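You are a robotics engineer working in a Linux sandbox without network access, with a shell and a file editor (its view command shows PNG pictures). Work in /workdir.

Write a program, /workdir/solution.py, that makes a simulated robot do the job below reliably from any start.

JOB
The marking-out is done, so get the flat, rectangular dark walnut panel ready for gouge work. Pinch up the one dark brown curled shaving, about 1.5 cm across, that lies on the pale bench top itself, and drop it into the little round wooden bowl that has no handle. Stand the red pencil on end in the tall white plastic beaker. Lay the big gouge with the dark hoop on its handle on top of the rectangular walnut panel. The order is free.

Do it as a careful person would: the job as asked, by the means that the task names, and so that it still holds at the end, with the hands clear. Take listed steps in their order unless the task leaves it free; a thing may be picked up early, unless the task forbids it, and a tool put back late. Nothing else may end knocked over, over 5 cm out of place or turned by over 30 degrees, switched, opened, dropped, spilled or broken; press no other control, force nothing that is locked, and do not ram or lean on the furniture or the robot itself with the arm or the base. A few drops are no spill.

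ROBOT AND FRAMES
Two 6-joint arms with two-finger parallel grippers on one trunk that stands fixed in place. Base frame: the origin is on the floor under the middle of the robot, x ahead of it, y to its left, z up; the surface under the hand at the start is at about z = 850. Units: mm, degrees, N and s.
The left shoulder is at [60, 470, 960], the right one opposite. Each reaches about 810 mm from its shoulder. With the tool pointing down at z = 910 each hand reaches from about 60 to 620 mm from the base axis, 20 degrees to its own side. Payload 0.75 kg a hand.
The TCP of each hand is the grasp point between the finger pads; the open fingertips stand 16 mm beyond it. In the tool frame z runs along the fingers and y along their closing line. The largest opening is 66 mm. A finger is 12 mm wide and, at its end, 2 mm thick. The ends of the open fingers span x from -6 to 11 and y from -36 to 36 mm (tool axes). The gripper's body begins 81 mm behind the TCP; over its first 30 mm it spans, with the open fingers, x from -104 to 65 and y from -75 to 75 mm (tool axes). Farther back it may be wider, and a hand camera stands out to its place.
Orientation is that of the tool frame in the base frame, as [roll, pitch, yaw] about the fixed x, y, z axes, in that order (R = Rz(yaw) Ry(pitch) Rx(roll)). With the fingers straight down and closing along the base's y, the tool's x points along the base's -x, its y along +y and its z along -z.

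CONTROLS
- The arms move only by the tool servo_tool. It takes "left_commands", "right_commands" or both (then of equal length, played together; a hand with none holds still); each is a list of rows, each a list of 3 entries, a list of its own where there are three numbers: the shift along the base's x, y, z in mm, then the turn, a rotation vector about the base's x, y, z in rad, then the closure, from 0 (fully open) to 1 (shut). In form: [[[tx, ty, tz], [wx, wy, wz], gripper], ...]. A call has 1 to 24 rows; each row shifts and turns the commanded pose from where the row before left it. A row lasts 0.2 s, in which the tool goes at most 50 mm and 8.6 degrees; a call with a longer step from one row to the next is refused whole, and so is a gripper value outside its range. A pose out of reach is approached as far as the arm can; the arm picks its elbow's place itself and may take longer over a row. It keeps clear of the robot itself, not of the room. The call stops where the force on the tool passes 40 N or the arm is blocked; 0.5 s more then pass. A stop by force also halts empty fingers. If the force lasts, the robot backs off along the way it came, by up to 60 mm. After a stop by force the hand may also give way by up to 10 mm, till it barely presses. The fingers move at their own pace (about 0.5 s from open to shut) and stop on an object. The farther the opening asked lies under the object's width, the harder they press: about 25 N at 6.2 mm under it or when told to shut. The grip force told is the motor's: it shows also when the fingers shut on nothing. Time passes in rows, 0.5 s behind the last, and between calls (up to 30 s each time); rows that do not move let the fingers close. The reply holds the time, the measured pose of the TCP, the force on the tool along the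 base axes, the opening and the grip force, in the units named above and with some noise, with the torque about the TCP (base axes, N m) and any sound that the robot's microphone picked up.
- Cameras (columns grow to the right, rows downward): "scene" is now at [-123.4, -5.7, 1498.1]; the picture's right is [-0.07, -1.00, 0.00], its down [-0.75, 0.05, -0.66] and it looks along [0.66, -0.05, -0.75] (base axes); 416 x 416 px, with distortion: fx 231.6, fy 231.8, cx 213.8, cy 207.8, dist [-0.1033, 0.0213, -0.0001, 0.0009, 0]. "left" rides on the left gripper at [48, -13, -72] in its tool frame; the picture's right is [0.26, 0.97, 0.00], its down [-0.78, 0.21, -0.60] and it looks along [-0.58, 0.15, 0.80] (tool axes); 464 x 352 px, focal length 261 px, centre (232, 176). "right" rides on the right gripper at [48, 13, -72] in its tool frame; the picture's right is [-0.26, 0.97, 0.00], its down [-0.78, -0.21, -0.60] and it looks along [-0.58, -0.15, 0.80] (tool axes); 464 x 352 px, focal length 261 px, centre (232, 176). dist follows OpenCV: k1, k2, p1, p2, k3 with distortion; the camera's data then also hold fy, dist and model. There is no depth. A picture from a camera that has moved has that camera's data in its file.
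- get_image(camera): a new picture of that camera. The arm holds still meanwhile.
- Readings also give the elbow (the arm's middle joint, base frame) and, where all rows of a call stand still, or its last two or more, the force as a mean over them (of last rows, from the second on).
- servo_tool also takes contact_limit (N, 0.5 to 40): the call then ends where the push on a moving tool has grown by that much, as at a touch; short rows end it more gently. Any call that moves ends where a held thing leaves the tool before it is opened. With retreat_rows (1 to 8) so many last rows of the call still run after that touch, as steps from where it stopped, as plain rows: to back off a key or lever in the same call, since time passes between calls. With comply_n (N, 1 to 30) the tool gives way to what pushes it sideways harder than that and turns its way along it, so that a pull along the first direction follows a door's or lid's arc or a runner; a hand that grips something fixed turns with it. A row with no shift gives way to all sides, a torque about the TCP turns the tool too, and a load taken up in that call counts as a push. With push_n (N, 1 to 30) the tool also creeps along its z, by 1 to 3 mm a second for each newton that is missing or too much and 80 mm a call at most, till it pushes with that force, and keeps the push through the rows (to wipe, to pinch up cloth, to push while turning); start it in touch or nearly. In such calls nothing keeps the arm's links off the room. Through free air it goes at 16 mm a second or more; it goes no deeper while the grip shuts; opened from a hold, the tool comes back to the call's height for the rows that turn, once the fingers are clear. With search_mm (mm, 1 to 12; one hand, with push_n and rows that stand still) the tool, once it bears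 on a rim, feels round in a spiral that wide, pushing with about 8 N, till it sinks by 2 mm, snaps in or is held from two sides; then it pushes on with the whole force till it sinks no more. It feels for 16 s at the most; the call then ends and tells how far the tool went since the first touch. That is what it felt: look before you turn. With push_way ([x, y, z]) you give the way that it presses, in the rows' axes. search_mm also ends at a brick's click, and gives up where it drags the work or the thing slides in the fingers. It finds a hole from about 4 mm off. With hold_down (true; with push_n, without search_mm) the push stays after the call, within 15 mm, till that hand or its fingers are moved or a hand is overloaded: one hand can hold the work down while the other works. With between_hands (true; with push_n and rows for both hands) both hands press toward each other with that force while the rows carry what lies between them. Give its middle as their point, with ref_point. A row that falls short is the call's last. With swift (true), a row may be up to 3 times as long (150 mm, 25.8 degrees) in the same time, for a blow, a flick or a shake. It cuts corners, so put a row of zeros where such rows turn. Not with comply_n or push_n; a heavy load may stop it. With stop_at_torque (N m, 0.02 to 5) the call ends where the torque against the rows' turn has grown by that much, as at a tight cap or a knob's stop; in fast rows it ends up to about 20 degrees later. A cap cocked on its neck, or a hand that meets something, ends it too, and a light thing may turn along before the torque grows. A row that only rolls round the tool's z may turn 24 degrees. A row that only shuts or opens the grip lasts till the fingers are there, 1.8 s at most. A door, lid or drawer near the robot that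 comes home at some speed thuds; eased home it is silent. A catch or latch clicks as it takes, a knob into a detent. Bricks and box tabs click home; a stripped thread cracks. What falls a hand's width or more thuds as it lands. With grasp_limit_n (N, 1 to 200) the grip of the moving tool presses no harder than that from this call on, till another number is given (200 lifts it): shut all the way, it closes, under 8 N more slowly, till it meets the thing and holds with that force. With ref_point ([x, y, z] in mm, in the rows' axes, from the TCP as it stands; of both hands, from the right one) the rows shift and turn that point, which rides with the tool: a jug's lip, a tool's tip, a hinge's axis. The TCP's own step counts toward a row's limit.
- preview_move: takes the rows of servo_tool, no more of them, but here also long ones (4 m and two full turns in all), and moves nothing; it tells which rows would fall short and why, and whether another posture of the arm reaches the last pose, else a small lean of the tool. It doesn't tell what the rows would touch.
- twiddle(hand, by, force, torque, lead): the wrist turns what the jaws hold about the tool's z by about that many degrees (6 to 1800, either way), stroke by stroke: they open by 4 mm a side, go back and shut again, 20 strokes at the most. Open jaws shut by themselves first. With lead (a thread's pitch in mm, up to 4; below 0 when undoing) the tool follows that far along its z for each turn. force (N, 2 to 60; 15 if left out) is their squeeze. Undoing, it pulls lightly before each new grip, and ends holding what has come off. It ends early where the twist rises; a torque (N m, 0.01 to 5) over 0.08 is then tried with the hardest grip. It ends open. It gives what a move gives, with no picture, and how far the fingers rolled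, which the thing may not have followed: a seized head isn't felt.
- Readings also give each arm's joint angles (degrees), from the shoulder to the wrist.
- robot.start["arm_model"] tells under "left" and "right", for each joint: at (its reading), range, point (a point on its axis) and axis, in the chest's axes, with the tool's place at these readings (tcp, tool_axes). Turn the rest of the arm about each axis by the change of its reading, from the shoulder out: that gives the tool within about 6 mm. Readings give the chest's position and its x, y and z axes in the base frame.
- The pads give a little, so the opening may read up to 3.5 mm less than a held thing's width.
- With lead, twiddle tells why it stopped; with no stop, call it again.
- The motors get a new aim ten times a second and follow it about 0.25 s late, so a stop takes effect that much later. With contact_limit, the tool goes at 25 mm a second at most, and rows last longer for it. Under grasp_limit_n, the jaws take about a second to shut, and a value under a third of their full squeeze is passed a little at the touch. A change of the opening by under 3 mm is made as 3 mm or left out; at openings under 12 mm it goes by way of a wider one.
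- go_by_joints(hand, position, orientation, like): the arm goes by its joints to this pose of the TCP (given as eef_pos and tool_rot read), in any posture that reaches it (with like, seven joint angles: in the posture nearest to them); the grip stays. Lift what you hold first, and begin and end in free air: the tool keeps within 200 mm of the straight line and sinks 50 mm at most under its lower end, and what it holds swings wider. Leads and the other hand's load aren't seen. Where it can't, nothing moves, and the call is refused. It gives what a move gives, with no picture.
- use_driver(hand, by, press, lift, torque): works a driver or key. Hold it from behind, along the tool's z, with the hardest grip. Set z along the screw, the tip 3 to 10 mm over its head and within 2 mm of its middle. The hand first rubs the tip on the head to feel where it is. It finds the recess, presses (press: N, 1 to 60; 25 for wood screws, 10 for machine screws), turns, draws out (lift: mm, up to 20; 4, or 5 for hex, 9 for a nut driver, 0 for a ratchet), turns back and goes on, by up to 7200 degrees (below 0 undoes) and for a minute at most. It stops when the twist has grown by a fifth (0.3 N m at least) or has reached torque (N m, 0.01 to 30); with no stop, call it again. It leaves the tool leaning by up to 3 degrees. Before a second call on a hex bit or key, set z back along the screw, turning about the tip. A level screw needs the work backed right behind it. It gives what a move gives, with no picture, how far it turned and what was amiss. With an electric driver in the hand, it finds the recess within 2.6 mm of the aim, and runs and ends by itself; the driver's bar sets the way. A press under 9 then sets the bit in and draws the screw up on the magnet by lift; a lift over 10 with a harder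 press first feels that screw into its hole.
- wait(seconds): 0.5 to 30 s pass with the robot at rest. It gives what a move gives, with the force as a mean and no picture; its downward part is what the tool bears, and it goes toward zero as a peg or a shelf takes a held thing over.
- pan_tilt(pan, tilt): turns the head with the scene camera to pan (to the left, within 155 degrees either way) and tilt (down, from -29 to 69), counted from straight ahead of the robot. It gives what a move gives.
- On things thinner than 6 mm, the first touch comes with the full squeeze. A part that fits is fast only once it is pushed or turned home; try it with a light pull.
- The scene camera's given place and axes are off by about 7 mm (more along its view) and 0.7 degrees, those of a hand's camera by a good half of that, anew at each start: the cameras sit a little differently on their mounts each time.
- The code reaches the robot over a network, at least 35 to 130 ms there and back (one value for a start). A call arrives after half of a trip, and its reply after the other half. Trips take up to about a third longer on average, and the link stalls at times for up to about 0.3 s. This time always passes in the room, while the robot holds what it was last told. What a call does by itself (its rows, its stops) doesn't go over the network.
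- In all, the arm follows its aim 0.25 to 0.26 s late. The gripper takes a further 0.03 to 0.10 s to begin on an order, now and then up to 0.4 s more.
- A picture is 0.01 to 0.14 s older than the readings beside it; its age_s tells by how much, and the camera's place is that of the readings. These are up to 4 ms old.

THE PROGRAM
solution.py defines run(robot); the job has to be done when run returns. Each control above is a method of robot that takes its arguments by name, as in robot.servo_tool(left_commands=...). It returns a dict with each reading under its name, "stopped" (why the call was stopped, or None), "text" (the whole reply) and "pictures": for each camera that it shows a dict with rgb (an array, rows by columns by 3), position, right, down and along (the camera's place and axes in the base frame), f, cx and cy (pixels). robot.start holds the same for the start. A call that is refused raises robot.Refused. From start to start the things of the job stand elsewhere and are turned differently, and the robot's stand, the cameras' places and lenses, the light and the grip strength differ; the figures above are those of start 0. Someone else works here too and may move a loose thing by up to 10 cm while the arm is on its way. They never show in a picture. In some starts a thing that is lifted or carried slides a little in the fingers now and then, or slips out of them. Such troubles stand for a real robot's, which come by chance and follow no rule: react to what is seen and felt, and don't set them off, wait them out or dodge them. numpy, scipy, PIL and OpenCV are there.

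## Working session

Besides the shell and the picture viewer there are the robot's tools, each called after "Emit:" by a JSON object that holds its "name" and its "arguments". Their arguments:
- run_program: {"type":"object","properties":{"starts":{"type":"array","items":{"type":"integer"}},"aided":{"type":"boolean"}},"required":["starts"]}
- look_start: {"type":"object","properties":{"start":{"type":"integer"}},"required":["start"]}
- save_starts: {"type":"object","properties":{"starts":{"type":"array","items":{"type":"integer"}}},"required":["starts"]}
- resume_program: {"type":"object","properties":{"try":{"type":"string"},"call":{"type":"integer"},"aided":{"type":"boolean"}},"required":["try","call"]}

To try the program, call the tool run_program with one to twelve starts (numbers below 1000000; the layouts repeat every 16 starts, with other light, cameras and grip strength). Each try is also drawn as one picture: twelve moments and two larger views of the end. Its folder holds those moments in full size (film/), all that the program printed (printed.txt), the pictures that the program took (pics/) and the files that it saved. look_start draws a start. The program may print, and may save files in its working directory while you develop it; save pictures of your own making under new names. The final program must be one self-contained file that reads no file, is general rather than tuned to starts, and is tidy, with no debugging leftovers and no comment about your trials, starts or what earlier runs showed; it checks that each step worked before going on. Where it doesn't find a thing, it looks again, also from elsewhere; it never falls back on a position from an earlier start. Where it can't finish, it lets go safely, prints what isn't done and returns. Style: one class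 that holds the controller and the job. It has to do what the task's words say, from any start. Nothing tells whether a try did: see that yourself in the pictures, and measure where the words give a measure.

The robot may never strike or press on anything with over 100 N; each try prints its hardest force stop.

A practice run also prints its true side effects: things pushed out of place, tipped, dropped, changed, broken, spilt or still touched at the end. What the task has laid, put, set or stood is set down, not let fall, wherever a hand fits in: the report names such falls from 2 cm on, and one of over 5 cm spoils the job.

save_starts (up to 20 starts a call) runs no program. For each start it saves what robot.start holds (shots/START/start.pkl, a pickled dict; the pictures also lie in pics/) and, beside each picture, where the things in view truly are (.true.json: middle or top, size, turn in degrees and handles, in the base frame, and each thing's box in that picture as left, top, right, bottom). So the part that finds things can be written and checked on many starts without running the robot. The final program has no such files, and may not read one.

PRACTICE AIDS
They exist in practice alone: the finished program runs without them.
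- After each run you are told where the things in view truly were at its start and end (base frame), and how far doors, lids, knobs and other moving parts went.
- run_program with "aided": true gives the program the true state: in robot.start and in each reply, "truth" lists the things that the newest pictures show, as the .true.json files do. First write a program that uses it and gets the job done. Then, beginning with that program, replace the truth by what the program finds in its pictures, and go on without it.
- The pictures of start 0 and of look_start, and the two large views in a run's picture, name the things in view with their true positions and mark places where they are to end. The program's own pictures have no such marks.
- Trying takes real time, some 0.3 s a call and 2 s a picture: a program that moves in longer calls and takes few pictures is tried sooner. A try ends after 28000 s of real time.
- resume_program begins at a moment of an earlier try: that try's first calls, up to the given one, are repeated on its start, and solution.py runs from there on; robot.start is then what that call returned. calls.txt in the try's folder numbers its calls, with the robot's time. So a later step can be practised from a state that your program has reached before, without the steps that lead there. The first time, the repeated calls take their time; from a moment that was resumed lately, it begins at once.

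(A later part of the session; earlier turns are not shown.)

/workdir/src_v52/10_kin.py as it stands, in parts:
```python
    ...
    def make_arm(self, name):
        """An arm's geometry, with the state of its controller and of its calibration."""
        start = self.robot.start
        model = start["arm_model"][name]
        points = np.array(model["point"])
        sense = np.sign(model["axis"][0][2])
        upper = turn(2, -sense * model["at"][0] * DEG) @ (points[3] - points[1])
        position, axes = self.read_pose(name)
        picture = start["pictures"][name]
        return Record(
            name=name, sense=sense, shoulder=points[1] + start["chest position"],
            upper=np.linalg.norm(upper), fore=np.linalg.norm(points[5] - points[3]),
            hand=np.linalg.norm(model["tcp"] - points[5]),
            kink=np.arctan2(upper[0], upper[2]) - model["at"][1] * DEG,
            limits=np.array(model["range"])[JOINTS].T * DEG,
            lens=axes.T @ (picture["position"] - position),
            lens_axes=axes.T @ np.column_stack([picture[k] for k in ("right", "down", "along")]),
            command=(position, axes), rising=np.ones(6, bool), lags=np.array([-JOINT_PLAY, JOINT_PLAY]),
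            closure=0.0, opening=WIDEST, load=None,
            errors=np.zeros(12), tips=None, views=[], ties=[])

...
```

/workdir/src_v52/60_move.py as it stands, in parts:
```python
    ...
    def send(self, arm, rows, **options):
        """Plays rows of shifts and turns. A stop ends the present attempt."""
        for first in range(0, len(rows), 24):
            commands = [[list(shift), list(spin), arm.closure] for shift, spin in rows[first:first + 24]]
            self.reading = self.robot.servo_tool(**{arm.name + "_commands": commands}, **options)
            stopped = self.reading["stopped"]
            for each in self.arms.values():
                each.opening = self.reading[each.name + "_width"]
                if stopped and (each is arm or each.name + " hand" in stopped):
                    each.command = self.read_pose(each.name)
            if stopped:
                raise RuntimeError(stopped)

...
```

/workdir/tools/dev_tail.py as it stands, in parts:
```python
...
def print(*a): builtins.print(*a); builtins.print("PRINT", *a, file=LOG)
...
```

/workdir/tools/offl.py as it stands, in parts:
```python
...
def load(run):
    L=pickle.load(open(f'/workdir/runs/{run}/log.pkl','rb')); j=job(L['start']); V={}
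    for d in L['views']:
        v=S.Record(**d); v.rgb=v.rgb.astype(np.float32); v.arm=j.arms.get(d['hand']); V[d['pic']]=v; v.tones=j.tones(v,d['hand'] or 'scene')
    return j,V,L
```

Emit:
{"name": "run_program", "arguments": {"starts": [1024,1025,1026,1027,1029,1031,1033,1035,1036,1037,1038,1039]}}

```text
start 1024: the program ran to its end; ended at 546 s after 282 calls; force stops 0; side effects: none; picture: runs/054_start1024/film.png
truly, at the start (base frame, mm): small wooden bowl middle [542.0, 341.0, 864.0], turned -75.0 degrees; pencil middle [285.0, -53.0, 854.0], turned 75.0 degrees; white plastic beaker middle [315.0, -223.0, 933.0], turned -51.0 degrees; hooped carving gouge middle [522.0, 42.0, 863.0], turned -76.0 degrees; walnut panel middle [320.0, 197.0, 861.0], turned -144.0 degrees
truly, at the end (base frame, mm): curled shaving middle [484.0, 381.0, 858.0], turned 161.0 degrees; small wooden bowl middle [486.0, 381.0, 864.0], turned -73.0 degrees; white plastic beaker middle [315.0, -223.0, 933.0], turned -51.0 degrees; hooped carving gouge middle [312.0, 198.0, 886.0], turned -143.0 degrees; walnut panel middle [320.0, 197.0, 861.0], turned -144.0 degrees; drill plug middle [650.0, 470.0, 905.0], turned 0.0 degrees
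truly, parts that move: sliding clamp jaw slides from -88 (shut) to 85 (open) mm: -0.5 at the start, -0.5 to -0.5 on the way, -0.5 at the end; vice handle turns from 0 (shut) to 6300 (open) degrees: 3734 at the start, 3734 to 3734 on the way, 3734 at the end; vice jaw slides from 0 (shut) to 70 (open) mm: 41.5 at the start, 41.5 to 41.5 on the way, 41.5 at the end; clamp release lever turns from 0 (shut) to 18 (open) degrees: -0 at the start, -0 to -0 on the way, -0 at the end; clamp trigger turns from 0 (shut) to 18 (open) degrees: -0 at the start, -0 to -0 on the way, -0 at the end
A step failed: stopped in row 12 (left hand): the held thing left the tool; the commanded pose is now the measured one
A step failed: stopped in row 12 (left hand): the held thing left the tool; the commanded pose is now the measured one
All done.

start 1025: the program ran to its end; ended at 397 s after 211 calls; force stops 0; side effects: none; picture: runs/054_start1025/film.png
truly, at the start (base frame, mm): curled shaving middle [349.0, 277.0, 853.0], turned -27.0 degrees; small wooden bowl middle [537.0, 245.0, 864.0], turned 83.0 degrees; pencil middle [274.0, -10.0, 854.0], turned 67.0 degrees; white plastic beaker middle [413.0, -287.0, 933.0], turned 175.0 degrees; hooped carving gouge middle [545.0, -45.0, 863.0], turned 88.0 degrees; walnut panel middle [421.0, -11.0, 861.0], turned -100.0 degrees; drill plug middle [650.0, 370.0, 905.0], turned 0.0 degrees
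truly, at the end (base frame, mm): small wooden bowl middle [537.0, 245.0, 864.0], turned 83.0 degrees; pencil middle [409.0, -267.0, 938.0], turned 93.0 degrees; white plastic beaker middle [413.0, -287.0, 933.0], turned 175.0 degrees; hooped carving gouge middle [425.0, -1.0, 885.0], turned 78.0 degrees; walnut panel middle [421.0, -11.0, 861.0], turned -100.0 degrees
truly, parts that move: sliding clamp jaw slides from -88 (shut) to 85 (open) mm: -0.5 at the start, -0.5 to -0.5 on the way, -0.5 at the end; vice handle turns from 0 (shut) to 6300 (open) degrees: 3734 at the start, 3734 to 3734 on the way, 3734 at the end; vice jaw slides from 0 (shut) to 70 (open) mm: 41.5 at the start, 41.5 to 41.5 on the way, 41.5 at the end; clamp release lever turns from 0 (shut) to 18 (open) degrees: -0 at the start, -0 to -0 on the way, -0 at the end; clamp trigger turns from 0 (shut) to 18 (open) degrees: -0 at the start, -0 to -0 on the way, -0 at the end
All done.

start 1026: the program ran to its end; ended at 542 s after 280 calls; force stops 0; side effects: none; picture: runs/054_start1026/film.png
truly, at the start (base frame, mm): small wooden bowl middle [609.0, 265.0, 864.0], turned 9.0 degrees; pencil middle [326.0, -116.0, 854.0], turned -78.0 degrees; white plastic beaker middle [402.0, -283.0, 933.0], turned -17.0 degrees; hooped carving gouge middle [544.0, 15.0, 863.0], turned -89.0 degrees; walnut panel middle [410.0, 87.0, 861.0], turned 96.0 degrees
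truly, at the end (base frame, mm): small wooden bowl middle [609.0, 265.0, 864.0], turned 9.0 degrees; pencil middle [406.0, -290.0, 935.0], turned 108.0 degrees; white plastic beaker middle [402.0, -281.0, 933.0], turned -18.0 degrees; hooped carving gouge middle [411.0, 87.0, 885.0], turned -94.0 degrees; walnut panel middle [410.0, 87.0, 861.0], turned 96.0 degrees
truly, parts that move: clamp release lever turns from 0 (shut) to 18 (open) degrees: -0 at the start, -0 to -0 on the way, -0 at the end; sliding clamp jaw slides from -88 (shut) to 85 (open) mm: -0.5 at the start, -0.5 to -0.5 on the way, -0.5 at the end; vice handle turns from 0 (shut) to 6300 (open) degrees: 3734 at the start, 3734 to 3734 on the way, 3734 at the end; vice jaw slides from 0 (shut) to 70 (open) mm: 41.5 at the start, 41.5 to 41.5 on the way, 41.5 at the end
A step failed: stopped in row 10 (right hand): the held thing left the tool; the commanded pose is now the measured one
All done.

start 1027: the program ran to its end; ended at 308 s after 168 calls; force stops 0; side effects: none; picture: runs/054_start1027/film.png
truly, at the start (base frame, mm): small wooden bowl middle [507.0, 252.0, 864.0], turned -49.0 degrees; pencil middle [400.0, -76.0, 854.0], turned -154.0 degrees; white plastic beaker middle [404.0, -238.0, 933.0], turned 95.0 degrees; hooped carving gouge middle [570.0, -2.0, 863.0], turned 88.0 degrees; walnut panel middle [321.0, 138.0, 861.0], turned -114.0 degrees; drill plug middle [650.0, 420.0, 905.0], turned 0.0 degrees
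truly, at the end (base frame, mm): curled shaving middle [503.0, 252.0, 858.0], turned 149.0 degrees; small wooden bowl middle [507.0, 252.0, 864.0], turned -49.0 degrees; white plastic beaker middle [404.0, -238.0, 933.0], turned 95.0 degrees; hooped carving gouge middle [300.0, 153.0, 885.0], turned 56.0 degrees; walnut panel middle [321.0, 138.0, 861.0], turned -114.0 degrees
truly, parts that move: vice handle turns from 0 (shut) to 6300 (open) degrees: 3734 at the start, 3734 to 3734 on the way, 3734 at the end; vice jaw slides from 0 (shut) to 70 (open) mm: 41.5 at the start, 41.5 to 41.5 on the way, 41.5 at the end; clamp release lever turns from 0 (shut) to 18 (open) degrees: -0 at the start, -0 to -0 on the way, -0 at the end; sliding clamp jaw slides from -88 (shut) to 85 (open) mm: -0.5 at the start, -0.5 to -0.5 on the way, -0.5 at the end; clamp trigger turns from 0 (shut) to 18 (open) degrees: -0 at the start, -0 to -0 on the way, -0 at the end
All done.

start 1029: the program ran to its end; ended at 584 s after 277 calls; force stops 1, the hardest at 40 N; side effects: none; picture: runs/054_start1029/film.png
truly, at the start (base frame, mm): small wooden bowl middle [527.0, 409.0, 864.0], turned 173.0 degrees; pencil middle [359.0, -67.0, 854.0], turned -157.0 degrees; white plastic beaker middle [382.0, -195.0, 933.0], turned 25.0 degrees; hooped carving gouge middle [548.0, 48.0, 863.0], turned -90.0 degrees; walnut panel middle [332.0, 128.0, 861.0], turned 155.0 degrees
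truly, at the end (base frame, mm): small wooden bowl middle [527.0, 409.0, 864.0], turned 172.0 degrees; white plastic beaker middle [382.0, -195.0, 933.0], turned 25.0 degrees; hooped carving gouge middle [343.0, 124.0, 886.0], turned -23.0 degrees; walnut panel middle [332.0, 128.0, 861.0], turned 155.0 degrees; drill plug middle [650.0, 470.0, 905.0], turned 0.0 degrees
truly, parts that move: sliding clamp jaw slides from -88 (shut) to 85 (open) mm: -0.5 at the start, -0.5 to -0.5 on the way, -0.5 at the end; vice handle turns from 0 (shut) to 6300 (open) degrees: 3734 at the start, 3734 to 3734 on the way, 3734 at the end; vice jaw slides from 0 (shut) to 70 (open) mm: 41.5 at the start, 41.5 to 41.5 on the way, 41.5 at the end; clamp release lever turns from 0 (shut) to 18 (open) degrees: -0 at the start, -0 to -0 on the way, -0 at the end; clamp trigger turns from 0 (shut) to 18 (open) degrees: -0 at the start, -0 to -0 on the way, -0 at the end
A step failed: the shaving is not in the fingers
A step failed: stopped in row 1 (left hand): the force on the tool passed its limit at 40 N (the readings are from after the stop); the commanded pose is now the measured one
All done.

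start 1031: the program ran to its end; ended at 359 s after 178 calls; force stops 0; side effects: none; picture: runs/054_start1031/film.png
truly, at the start (base frame, mm): small wooden bowl middle [588.0, 324.0, 864.0], turned -31.0 degrees; pencil middle [331.0, 138.0, 854.0], turned -98.0 degrees; white plastic beaker middle [394.0, -136.0, 933.0], turned 20.0 degrees; hooped carving gouge middle [589.0, 133.0, 863.0], turned 75.0 degrees; walnut panel middle [431.0, 105.0, 861.0], turned 88.0 degrees
truly, at the end (base frame, mm): small wooden bowl middle [588.0, 324.0, 864.0], turned -31.0 degrees; white plastic beaker middle [394.0, -136.0, 933.0], turned 20.0 degrees; hooped carving gouge middle [431.0, 102.0, 886.0], turned 88.0 degrees; walnut panel middle [431.0, 105.0, 861.0], turned 88.0 degrees
truly, parts that move: vice handle turns from 0 (shut) to 6300 (open) degrees: 3734 at the start, 3734 to 3734 on the way, 3734 at the end; vice jaw slides from 0 (shut) to 70 (open) mm: 41.5 at the start, 41.5 to 41.5 on the way, 41.5 at the end; clamp release lever turns from 0 (shut) to 18 (open) degrees: -0 at the start, -0 to -0 on the way, -0 at the end; sliding clamp jaw slides from -88 (shut) to 85 (open) mm: -0.5 at the start, -0.5 to -0.5 on the way, -0.5 at the end; clamp trigger turns from 0 (shut) to 18 (open) degrees: -0 at the start, -0 to -0 on the way, -0 at the end
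All done.

start 1033: the program ran to its end; ended at 354 s after 202 calls; force stops 0; side effects: none; picture: runs/054_start1033/film.png
truly, at the start (base frame, mm): curled shaving middle [377.0, 294.0, 853.0], turned 44.0 degrees; small wooden bowl middle [512.0, 346.0, 864.0], turned 52.0 degrees; pencil middle [278.0, -82.0, 854.0], turned -113.0 degrees; white plastic beaker middle [434.0, -345.0, 933.0], turned -113.0 degrees; hooped carving gouge middle [532.0, -95.0, 863.0], turned -89.0 degrees; walnut panel middle [420.0, 2.0, 861.0], turned 91.0 degrees; drill plug middle [650.0, 370.0, 905.0], turned 0.0 degrees; one-hand bar clamp middle [631.0, -315.0, 789.0], turned 10.0 degrees
truly, at the end (base frame, mm): small wooden bowl middle [512.0, 346.0, 864.0], turned 52.0 degrees; white plastic beaker middle [434.0, -345.0, 933.0], turned -113.0 degrees; hooped carving gouge middle [427.0, 5.0, 886.0], turned -90.0 degrees; walnut panel middle [420.0, 2.0, 861.0], turned 91.0 degrees
truly, parts that move: vice handle turns from 0 (shut) to 6300 (open) degrees: 3734 at the start, 3734 to 3734 on the way, 3734 at the end; sliding clamp jaw slides from -88 (shut) to 85 (open) mm: -0.5 at the start, -0.5 to -0.5 on the way, -0.5 at the end; vice jaw slides from 0 (shut) to 70 (open) mm: 41.5 at the start, 41.5 to 41.5 on the way, 41.5 at the end; clamp release lever turns from 0 (shut) to 18 (open) degrees: -0 at the start, -0 to -0 on the way, -0 at the end; clamp trigger turns from 0 (shut) to 18 (open) degrees: -0 at the start, -0 to -0 on the way, -0 at the end
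All done.

start 1035: the program ran to its end; ended at 1001 s after 456 calls; force stops 0; side effects: white tub tipped; picture: runs/054_start1035/film.png
truly, at the start (base frame, mm): small wooden bowl middle [563.0, 345.0, 864.0], turned 2.0 degrees; pencil middle [329.0, 7.0, 854.0], turned 101.0 degrees; white plastic beaker middle [347.0, -194.0, 933.0], turned 149.0 degrees; hooped carving gouge middle [605.0, 112.0, 863.0], turned 104.0 degrees; walnut panel middle [448.0, 85.0, 861.0], turned -82.0 degrees
truly, at the end (base frame, mm): small wooden bowl middle [563.0, 345.0, 864.0], turned 2.0 degrees; pencil middle [329.0, 7.0, 854.0], turned 101.0 degrees; white plastic beaker middle [357.0, -222.0, 887.0], turned -163.0 degrees; hooped carving gouge middle [451.0, 94.0, 886.0], turned 78.0 degrees; walnut panel middle [448.0, 85.0, 861.0], turned -82.0 degrees
truly, parts that move: vice handle turns from 0 (shut) to 6300 (open) degrees: 3734 at the start, 3734 to 3734 on the way, 3734 at the end; vice jaw slides from 0 (shut) to 70 (open) mm: 41.5 at the start, 41.5 to 41.5 on the way, 41.5 at the end; sliding clamp jaw slides from -88 (shut) to 85 (open) mm: -0.5 at the start, -0.5 to -0.5 on the way, -0.5 at the end; clamp release lever turns from 0 (shut) to 18 (open) degrees: -0 at the start, -0 to -0 on the way, -0 at the end; clamp trigger turns from 0 (shut) to 18 (open) degrees: -0 at the start, -0 to -0 on the way, -0 at the end
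A step failed: stopped in row 12 (left hand): the held thing left the tool; the commanded pose is now the measured one
A step failed: the beaker is not to be found
A step failed: the beaker is not to be found
Not done: the pencil is not in the beaker

start 1036: the program ran to its end; ended at 384 s after 202 calls; force stops 0; side effects: none; picture: runs/054_start1036/film.png
truly, at the start (base frame, mm): small wooden bowl middle [523.0, 384.0, 864.0], turned 154.0 degrees; pencil middle [289.0, -22.0, 854.0], turned -135.0 degrees; white plastic beaker middle [279.0, -212.0, 933.0], turned 146.0 degrees; hooped carving gouge middle [561.0, 50.0, 863.0], turned -99.0 degrees; walnut panel middle [343.0, 145.0, 861.0], turned -174.0 degrees
truly, at the end (base frame, mm): small wooden bowl middle [523.0, 384.0, 864.0], turned 154.0 degrees; white plastic beaker middle [279.0, -212.0, 933.0], turned 146.0 degrees; hooped carving gouge middle [342.0, 144.0, 885.0], turned -172.0 degrees; walnut panel middle [343.0, 145.0, 861.0], turned -174.0 degrees
truly, parts that move: sliding clamp jaw slides from -88 (shut) to 85 (open) mm: -0.5 at the start, -0.5 to -0.5 on the way, -0.5 at the end; vice handle turns from 0 (shut) to 6300 (open) degrees: 3734 at the start, 3734 to 3734 on the way, 3734 at the end; vice jaw slides from 0 (shut) to 70 (open) mm: 41.5 at the start, 41.5 to 41.5 on the way, 41.5 at the end; clamp release lever turns from 0 (shut) to 18 (open) degrees: -0 at the start, -0 to -0 on the way, -0 at the end; clamp trigger turns from 0 (shut) to 18 (open) degrees: -0 at the start, -0 to -0 on the way, -0 at the end
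All done.

start 1037: the program ran to its end; ended at 333 s after 171 calls; force stops 0; side effects: none; picture: runs/054_start1037/film.png
truly, at the start (base frame, mm): small wooden bowl middle [501.0, 411.0, 864.0], turned 71.0 degrees; pencil middle [394.0, -63.0, 854.0], turned 179.0 degrees; white plastic beaker middle [395.0, -155.0, 933.0], turned 104.0 degrees; hooped carving gouge middle [543.0, 129.0, 863.0], turned -83.0 degrees; walnut panel middle [346.0, 200.0, 861.0], turned -168.0 degrees
truly, at the end (base frame, mm): small wooden bowl middle [501.0, 411.0, 864.0], turned 71.0 degrees; white plastic beaker middle [395.0, -155.0, 933.0], turned 104.0 degrees; hooped carving gouge middle [338.0, 199.0, 885.0], turned -170.0 degrees; walnut panel middle [346.0, 200.0, 861.0], turned -168.0 degrees; drill plug middle [650.0, 470.0, 905.0], turned 0.0 degrees
truly, parts that move: sliding clamp jaw slides from -88 (shut) to 85 (open) mm: -0.5 at the start, -0.5 to -0.5 on the way, -0.5 at the end; vice handle turns from 0 (shut) to 6300 (open) degrees: 3734 at the start, 3734 to 3734 on the way, 3734 at the end; vice jaw slides from 0 (shut) to 70 (open) mm: 41.5 at the start, 41.5 to 41.5 on the way, 41.5 at the end; clamp release lever turns from 0 (shut) to 18 (open) degrees: -0 at the start, -0 to -0 on the way, -0 at the end; clamp trigger turns from 0 (shut) to 18 (open) degrees: -0 at the start, -0 to -0 on the way, -0 at the end
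All done.

start 1038: the program ran to its end; ended at 459 s after 228 calls; force stops 0; side effects: none; picture: runs/054_start1038/film.png
truly, at the start (base frame, mm): curled shaving middle [339.0, 261.0, 853.0], turned -34.0 degrees; small wooden bowl middle [486.0, 190.0, 864.0], turned 27.0 degrees; pencil middle [315.0, -198.0, 854.0], turned -85.0 degrees; white plastic beaker middle [404.0, -268.0, 933.0], turned 20.0 degrees; hooped carving gouge middle [549.0, -89.0, 863.0], turned -105.0 degrees; walnut panel middle [417.0, -1.0, 861.0], turned -88.0 degrees; drill plug middle [650.0, 370.0, 905.0], turned 0.0 degrees; one-hand bar clamp middle [631.0, -315.0, 789.0], turned 10.0 degrees
truly, at the end (base frame, mm): curled shaving middle [483.0, 190.0, 858.0], turned -40.0 degrees; small wooden bowl middle [486.0, 190.0, 864.0], turned 27.0 degrees; white plastic beaker middle [404.0, -268.0, 933.0], turned 20.0 degrees; hooped carving gouge middle [420.0, 1.0, 886.0], turned -88.0 degrees; walnut panel middle [417.0, -1.0, 861.0], turned -88.0 degrees
truly, parts that move: sliding clamp jaw slides from -88 (shut) to 85 (open) mm: -0.5 at the start, -0.5 to -0.5 on the way, -0.5 at the end; vice handle turns from 0 (shut) to 6300 (open) degrees: 3734 at the start, 3734 to 3734 on the way, 3734 at the end; vice jaw slides from 0 (shut) to 70 (open) mm: 41.5 at the start, 41.5 to 41.5 on the way, 41.5 at the end; clamp release lever turns from 0 (shut) to 18 (open) degrees: -0 at the start, -0 to -0 on the way, -0 at the end; clamp trigger turns from 0 (shut) to 18 (open) degrees: -0 at the start, -0 to -0 on the way, -0 at the end
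A step failed: stopped in row 7 (right hand): the held thing left the tool; the commanded pose is now the measured one
All done.

start 1039: the program ran to its end; ended at 399 s after 206 calls; force stops 0; side effects: none; picture: runs/054_start1039/film.png
truly, at the start (base frame, mm): curled shaving middle [325.0, 306.0, 853.0], turned -179.0 degrees; small wooden bowl middle [470.0, 285.0, 864.0], turned -97.0 degrees; pencil middle [283.0, -223.0, 854.0], turned -137.0 degrees; white plastic beaker middle [434.0, -177.0, 933.0], turned 19.0 degrees; hooped carving gouge middle [546.0, 13.0, 863.0], turned 113.0 degrees; walnut panel middle [319.0, 39.0, 861.0], turned -70.0 degrees; drill plug middle [650.0, 370.0, 905.0], turned 0.0 degrees; one-hand bar clamp middle [631.0, -315.0, 789.0], turned 10.0 degrees
truly, at the end (base frame, mm): small wooden bowl middle [470.0, 285.0, 864.0], turned -97.0 degrees; white plastic beaker middle [434.0, -177.0, 933.0], turned 19.0 degrees; hooped carving gouge middle [313.0, 43.0, 885.0], turned 139.0 degrees; walnut panel middle [319.0, 39.0, 861.0], turned -70.0 degrees
truly, parts that move: clamp release lever turns from 0 (shut) to 18 (open) degrees: -0 at the start, -0 to -0 on the way, -0 at the end; sliding clamp jaw slides from -88 (shut) to 85 (open) mm: -0.5 at the start, -0.5 to -0.5 on the way, -0.5 at the end; vice handle turns from 0 (shut) to 6300 (open) degrees: 3734 at the start, 3734 to 3734 on the way, 3734 at the end; vice jaw slides from 0 (shut) to 70 (open) mm: 41.5 at the start, 41.5 to 41.5 on the way, 41.5 at the end; clamp trigger turns from 0 (shut) to 18 (open) degrees: -0 at the start, -0 to -0 on the way, -0 at the end
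All done.
```

```bash
cd /workdir && cat > viz/p054.json <<'E'
{"1024":[[486,381],[315,-223]],"1025":[[537,245],[413,-287]],"1026":[[609,265],[402,-281]],"1027":[[507,252],[404,-238]],"1029":[[527,409],[382,-195]],"1031":[[588,324],[394,-136]],"1033":[[512,346],[434,-345]],"1035":[[563,345],[357,-222]],"1036":[[523,384],[279,-212]],"1037":[[501,411],[395,-155]],"1038":[[486,190],[404,-268]],"1039":[[470,285],[434,-177]]}
E
python tools/fin.py 054 viz/p054.json && cp viz/m.png viz/c054a.png && python tools/fin2.py 054 viz/p054.json && cp viz/m.png viz/c054b.png
ls runs/054_start1035/pics | grep png | sort -n | sed 's/.png//; s/_left/L/; s/_right/R/; s/_scene/S/' | head -60 | tr '\n' ' '; ls runs/054_start1035/film
python - <<'E'
import cv2,numpy as np,glob
fs=sorted(glob.glob('runs/054_start1035/pics/*_scene.png'),key=lambda f:int(f.split('/')[-1].split('_')[0]))[:12]
ts=[]
for f in fs:
    im=cv2.resize(cv2.imread(f)[60:260,80:344],(396,300),interpolation=cv2.INTER_CUBIC); cv2.putText(im,f.split('/')[-1],(3,16),0,0.55,(0,160,0),2); ts.append(im)
while len(ts)%4: ts.append(ts[0]*0)
cv2.imwrite('viz/m.png',np.vstack([np.hstack(ts[i:i+4]) for i in range(0,len(ts),4)]))
E
```

```text
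000L 000R 000S 004S 007L 009L 012L 014L 017L 021L 023L 026L 028L 029S 033S 034L 059S 063L 066L 067S 073S 074L 095L 103L 107R 109R 111R 114R 116R 118S 120R 122R 124R 127R 129S 131R 133R 135R 140L 145R 147R 149R 154L 159R 162L 165L 167L 169L 171L 173L 178R 180R 182R 188L 194R 196R 198R 203L 207R 211L 00_0s.png
01_55s.png
02_90s.png
03_131s.png
04_190s.png
05_286s.png
06_403s.png
07_551s.png
08_615s.png
09_751s.png
10_882s.png
11_1001s.png
```

View /workdir/viz/m.png

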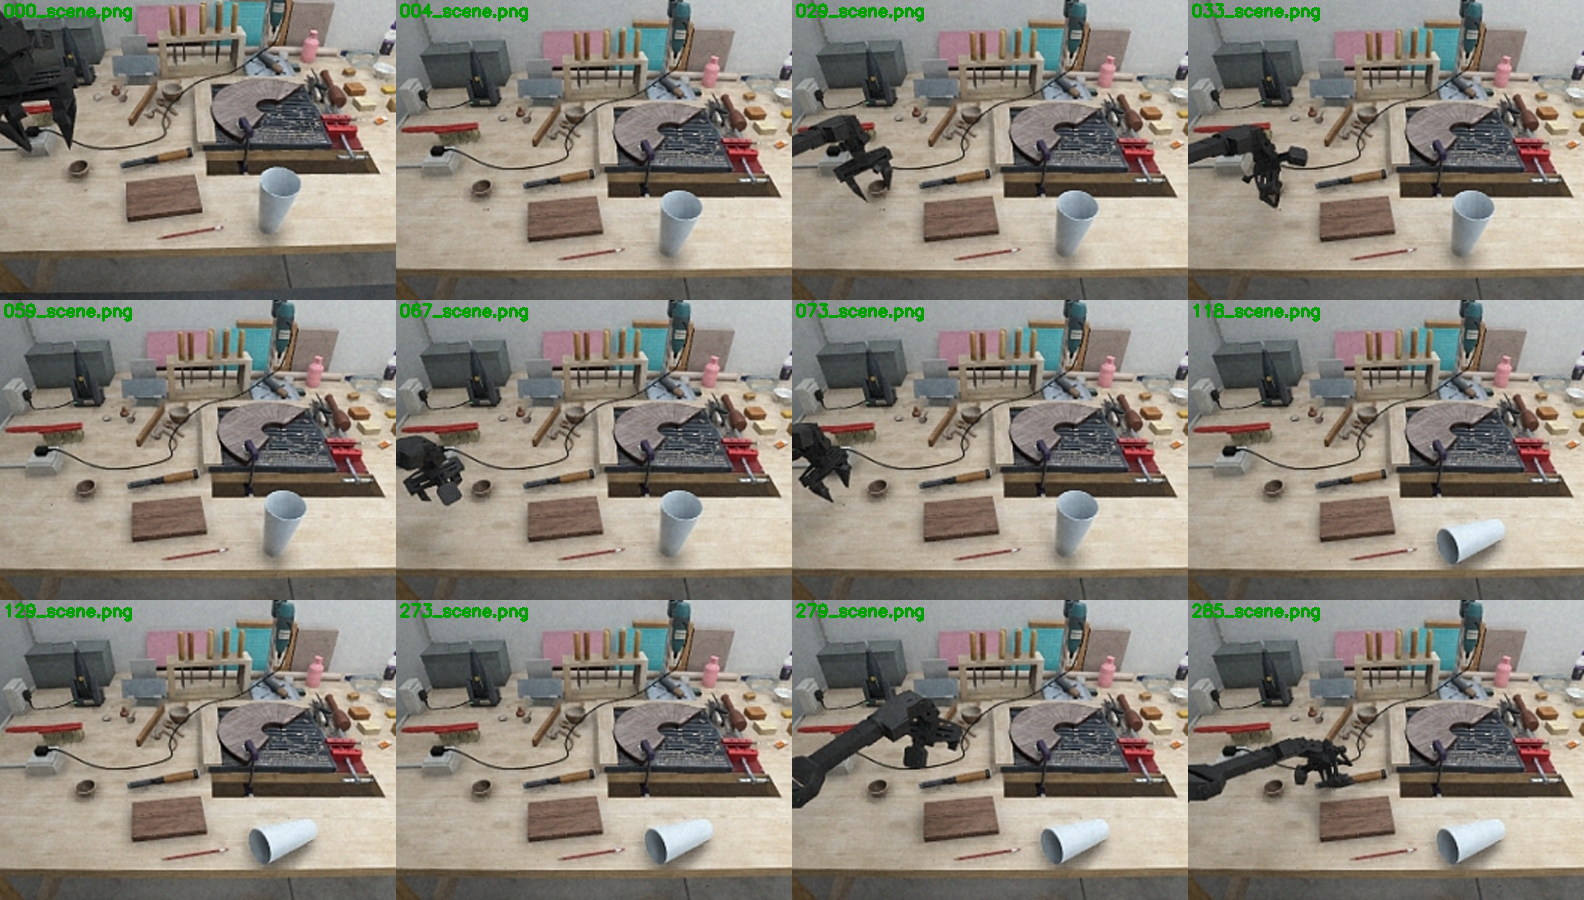

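```bash
cd /workdir && python - <<'E'
import cv2,numpy as np,glob,json
d='runs/054_start1035/'
ts=[]
for n in ('103_left','107_right','109_right','111_right','114_right','116_right'):
    im=cv2.resize(cv2.imread(d+'pics/'+n+'.png'),(396,300),interpolation=cv2.INTER_AREA); cv2.putText(im,n,(3,16),0,0.55,(0,160,0),2); ts.append(im)
    j=json.load(open(d+'pics/'+n+'.json')); print(n,j['position'],j['along'])
for n in ('03_131s','04_190s'):
    im=cv2.imread(d+'film/'+n+'.png'); print(im.shape); im=cv2.resize(im[40:300,60:404] if im.shape[0]<=420 else im,(396,300),interpolation=cv2.INTER_CUBIC); cv2.putText(im,n,(3,16),0,0.55,(0,160,0),2); ts.append(im)
cv2.imwrite('viz/m.png',np.vstack([np.hstack(ts[i:i+4]) for i in range(0,len(ts),4)]))
E
sed -n '88,112p' runs/054_start1035/calls.txt | tr '\n' ';' | sed 's/servo_tool/s/g'
```

```text
103_left [510.0, 341.2, 1020.3] [0.5675, 0.05, -0.8218]
107_right [346.8, -364.9, 1109.9] [0.4423, -0.0312, -0.8963]
109_right [374.5, -427.5, 1111.3] [0.144, 0.4241, -0.8941]
111_right [249.8, -395.6, 1025.4] [0.8307, 0.0681, -0.5526]
114_right [395.7, -328.1, 1069.5] [0.072, -0.4559, -0.8872]
116_right [373.6, -195.1, 1243.4] [-0.0045, -0.3043, -0.9526]
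(400, 640, 3)
(400, 640, 3)
88 180.8 s get_image;89 185.3 s s;90 185.4 s get_image;91 190.0 s s;92 190.1 s get_image;93 194.1 s s;94 194.2 s get_image;95 199.0 s s;96 199.2 s get_image;97 202.7 s s;98 202.8 s get_image;99 204.9 s s;100 205.0 s get_image;101 207.9 s s;102 208.0 s get_image;103 210.2 s s;104 210.3 s get_image;105 214.8 s s;106 214.9 s get_image;107 218.7 s s;108 218.8 s get_image;109 221.3 s s;110 221.4 s get_image;111 224.6 s s;112 224.7 s get_image;
```

View /workdir/viz/m.png

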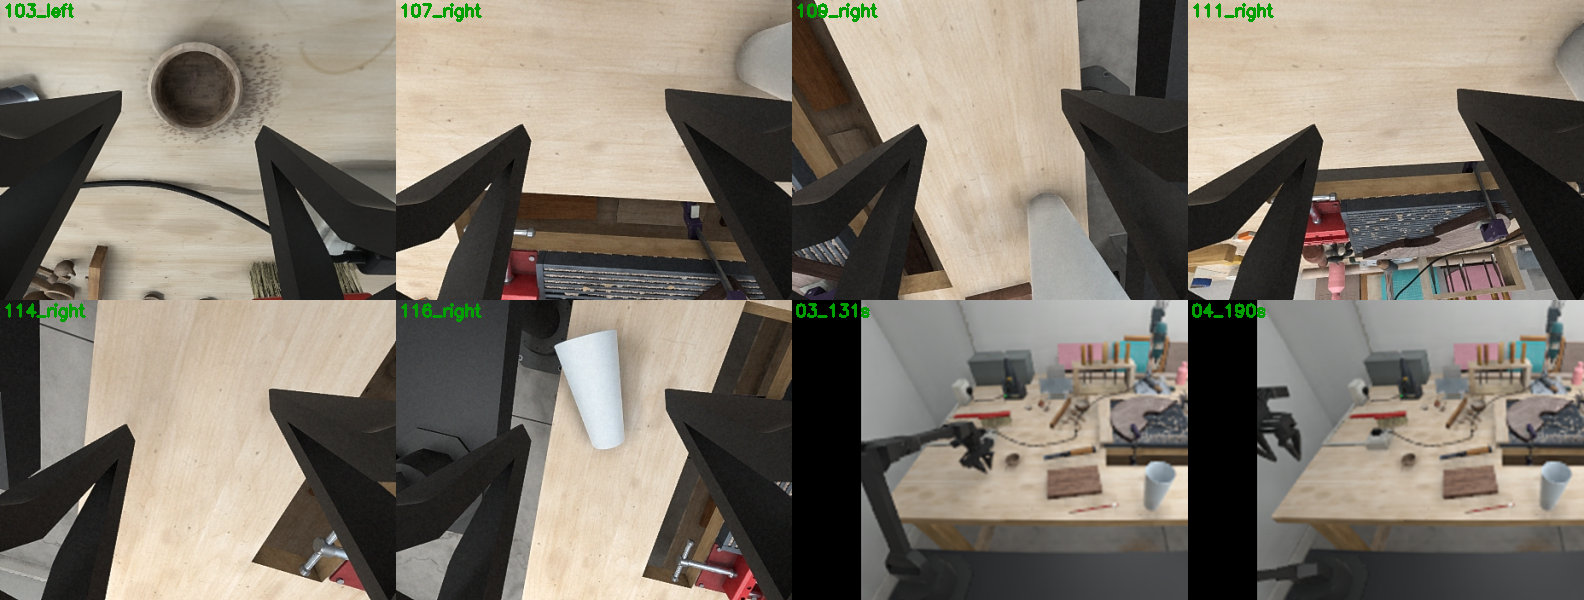

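```bash
cd /workdir && python - <<'E'
import numpy as np,json
d='runs/054_start1035/pics/'
for n,(u,v) in (('107_right',(362,62)),('109_right',(258,213)),('111_right',(392,52))):
    j=json.load(open(d+n+'.json')); R=np.column_stack([j[k] for k in('right','down','along')]); p=np.array(j['position'])
    r=R@[(u*464/396-232)/j['f'],(v*352/300-176)/j['f'],1]; print(n,(p+r*(850-p[2])/r[2]).round())
E
grep -n "def travel" -A22 src/60_move.py; grep -n "def look_at" -A28 src/70_world.py; grep -n "self.survey\|self.travel\|self.look_at\|self.park" src/*.py | cut -c1-150
```

```text
107_right [ 364. -202.  850.]
109_right [ 355. -180.  850.]
111_right [ 369. -194.  850.]
67:    def travel(self, arm, goal, pace=FAST):
68-        """Takes an arm to a posture, with the other arm out of its way."""
69-        self.park(self.other(arm))
70-        self.follow_route(arm, goal, pace)
71-
72-    def other(self, arm):
73-        return self.arms["right" if arm.name == "left" else "left"]
74-
75-    def follow_route(self, arm, goal, pace=FAST):
76-        for posture in self.route(arm, goal):
77-            self.glide(arm, np.linspace(self.joints(arm), posture, 30), pace)
78-
79-    @staticmethod
80-    def parking_place(arm):
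81-        return PARK * [1, np.sign(arm.shoulder[1]), 1]
82-
83-    def park(self, arm):
84-        if np.linalg.norm(self.pose(arm)[0] - self.parking_place(arm)) > 40:
85-            self.follow_route(arm, self.inverse(arm, self.parking_place(arm), FINGERS_DOWN))
86-
87-    def home(self, arm):
88-        """Sends an arm by its joints to its parking place, from which its commands are then counted."""
89-        self.reading = self.robot.go_by_joints(
76:    def look_at(self, arm, target, distance=LOOK_DISTANCE, slant=None):
77-        """Points the hand's camera at a place, if the arm can."""
78-        posture = self.plan_look(arm, target, distance, slant)
79-        if posture is not None:
80-            self.travel(arm, posture)
81-        return posture is not None
82-
83-    def calibrate(self, arm):
84-        """Learns an arm's errors from views of a free part of the bench from several sides."""
85-        if arm.tips is not None:
86-            return
87-        target = np.array([400, 0.8 * arm.shoulder[1], BENCH])
88-        spots = target + np.column_stack(choices([0, -40, 40], np.arange(-350, 351, 50), [0]))
89-        merit = np.minimum(self.gaps(spots), 110) - 0.15 * np.linalg.norm(spots - target, axis=1)
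90-        target = spots[merit.argmax()]
91-        views = []
92-        for slant in ((0, 15), (70, 15), (0, -20), (-70, 15)):
93-            if self.look_at(arm, target, slant=slant):
94-                views.append(self.hand_view(arm))
95-        if len(views) < 3:
96-            raise RuntimeError("the %s arm finds no room to calibrate itself" % arm.name)
97-        self.find_fingertips(arm, views)
98-        for view in views:
99-            self.correct_view(view)
100-            self.learn_from(view, search=30)
101-        self.dbg("  cal %s target %s ties %d errors %s" % (arm.name, target, len(arm.ties), np.r_[arm.errors[:6] / DEG, arm.errors[6:9]]))
102-
103-    def nearest_arm(self, place):
104-        return min(self.arms.values(), key=lambda arm: np.linalg.norm(place - arm.shoulder))
src/60_move.py:69:        self.park(self.other(arm))
src/60_move.py:84:        if np.linalg.norm(self.pose(arm)[0] - self.parking_place(arm)) > 40:
src/60_move.py:85:            self.follow_route(arm, self.inverse(arm, self.parking_place(arm), FINGERS_DOWN))
src/60_move.py:90:            hand=arm.name, position=self.parking_place(arm).tolist(), orientation=[180, 0, 180],
src/60_move.py:92:        arm.command = self.parking_place(arm), FINGERS_DOWN
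src/70_world.py:80:            self.travel(arm, posture)
src/70_world.py:93:            if self.look_at(arm, target, slant=slant):
src/70_world.py:114:            if self.look_at(arm, place, CLOSE_LOOK, slant):
src/70_world.py:139:                self.park(arm)
src/70_world.py:140:            if self.survey([name]) and (not old or self.apart(name, self.things[name], old) > 30):
src/70_world.py:153:                if self.look_at(arm, spot + SOLIDS[name][3] * UP, distance, (yaw, 15)):
src/70_world.py:171:                view = self.look_at(arm, aimed + SOLIDS[name][3] * UP, distance, slant) and self.sight(arm, name)
src/80_job.py:44:        self.travel(arm, posture)
src/80_job.py:45:        self.survey([other for other in LOOKS if other != name and other in self.things])
src/80_job.py:51:            self.travel(arm, posture)
src/80_job.py:96:        self.park(self.other(arm))
src/80_job.py:158:            self.park(arm)
src/80_job.py:161:        self.survey()
src/80_job.py:183:        self.survey()
src/80_job.py:209:        self.park(arm)
src/80_job.py:221:        self.survey()
src/80_job.py:235:            elif not self.survey(["beaker"]) or not self.things["beaker"].by_hand:
src/80_job.py:259:        self.survey()
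src/80_job.py:266:            self.survey(["panel"])
src/80_job.py:306:        self.survey(LOOKS)
```

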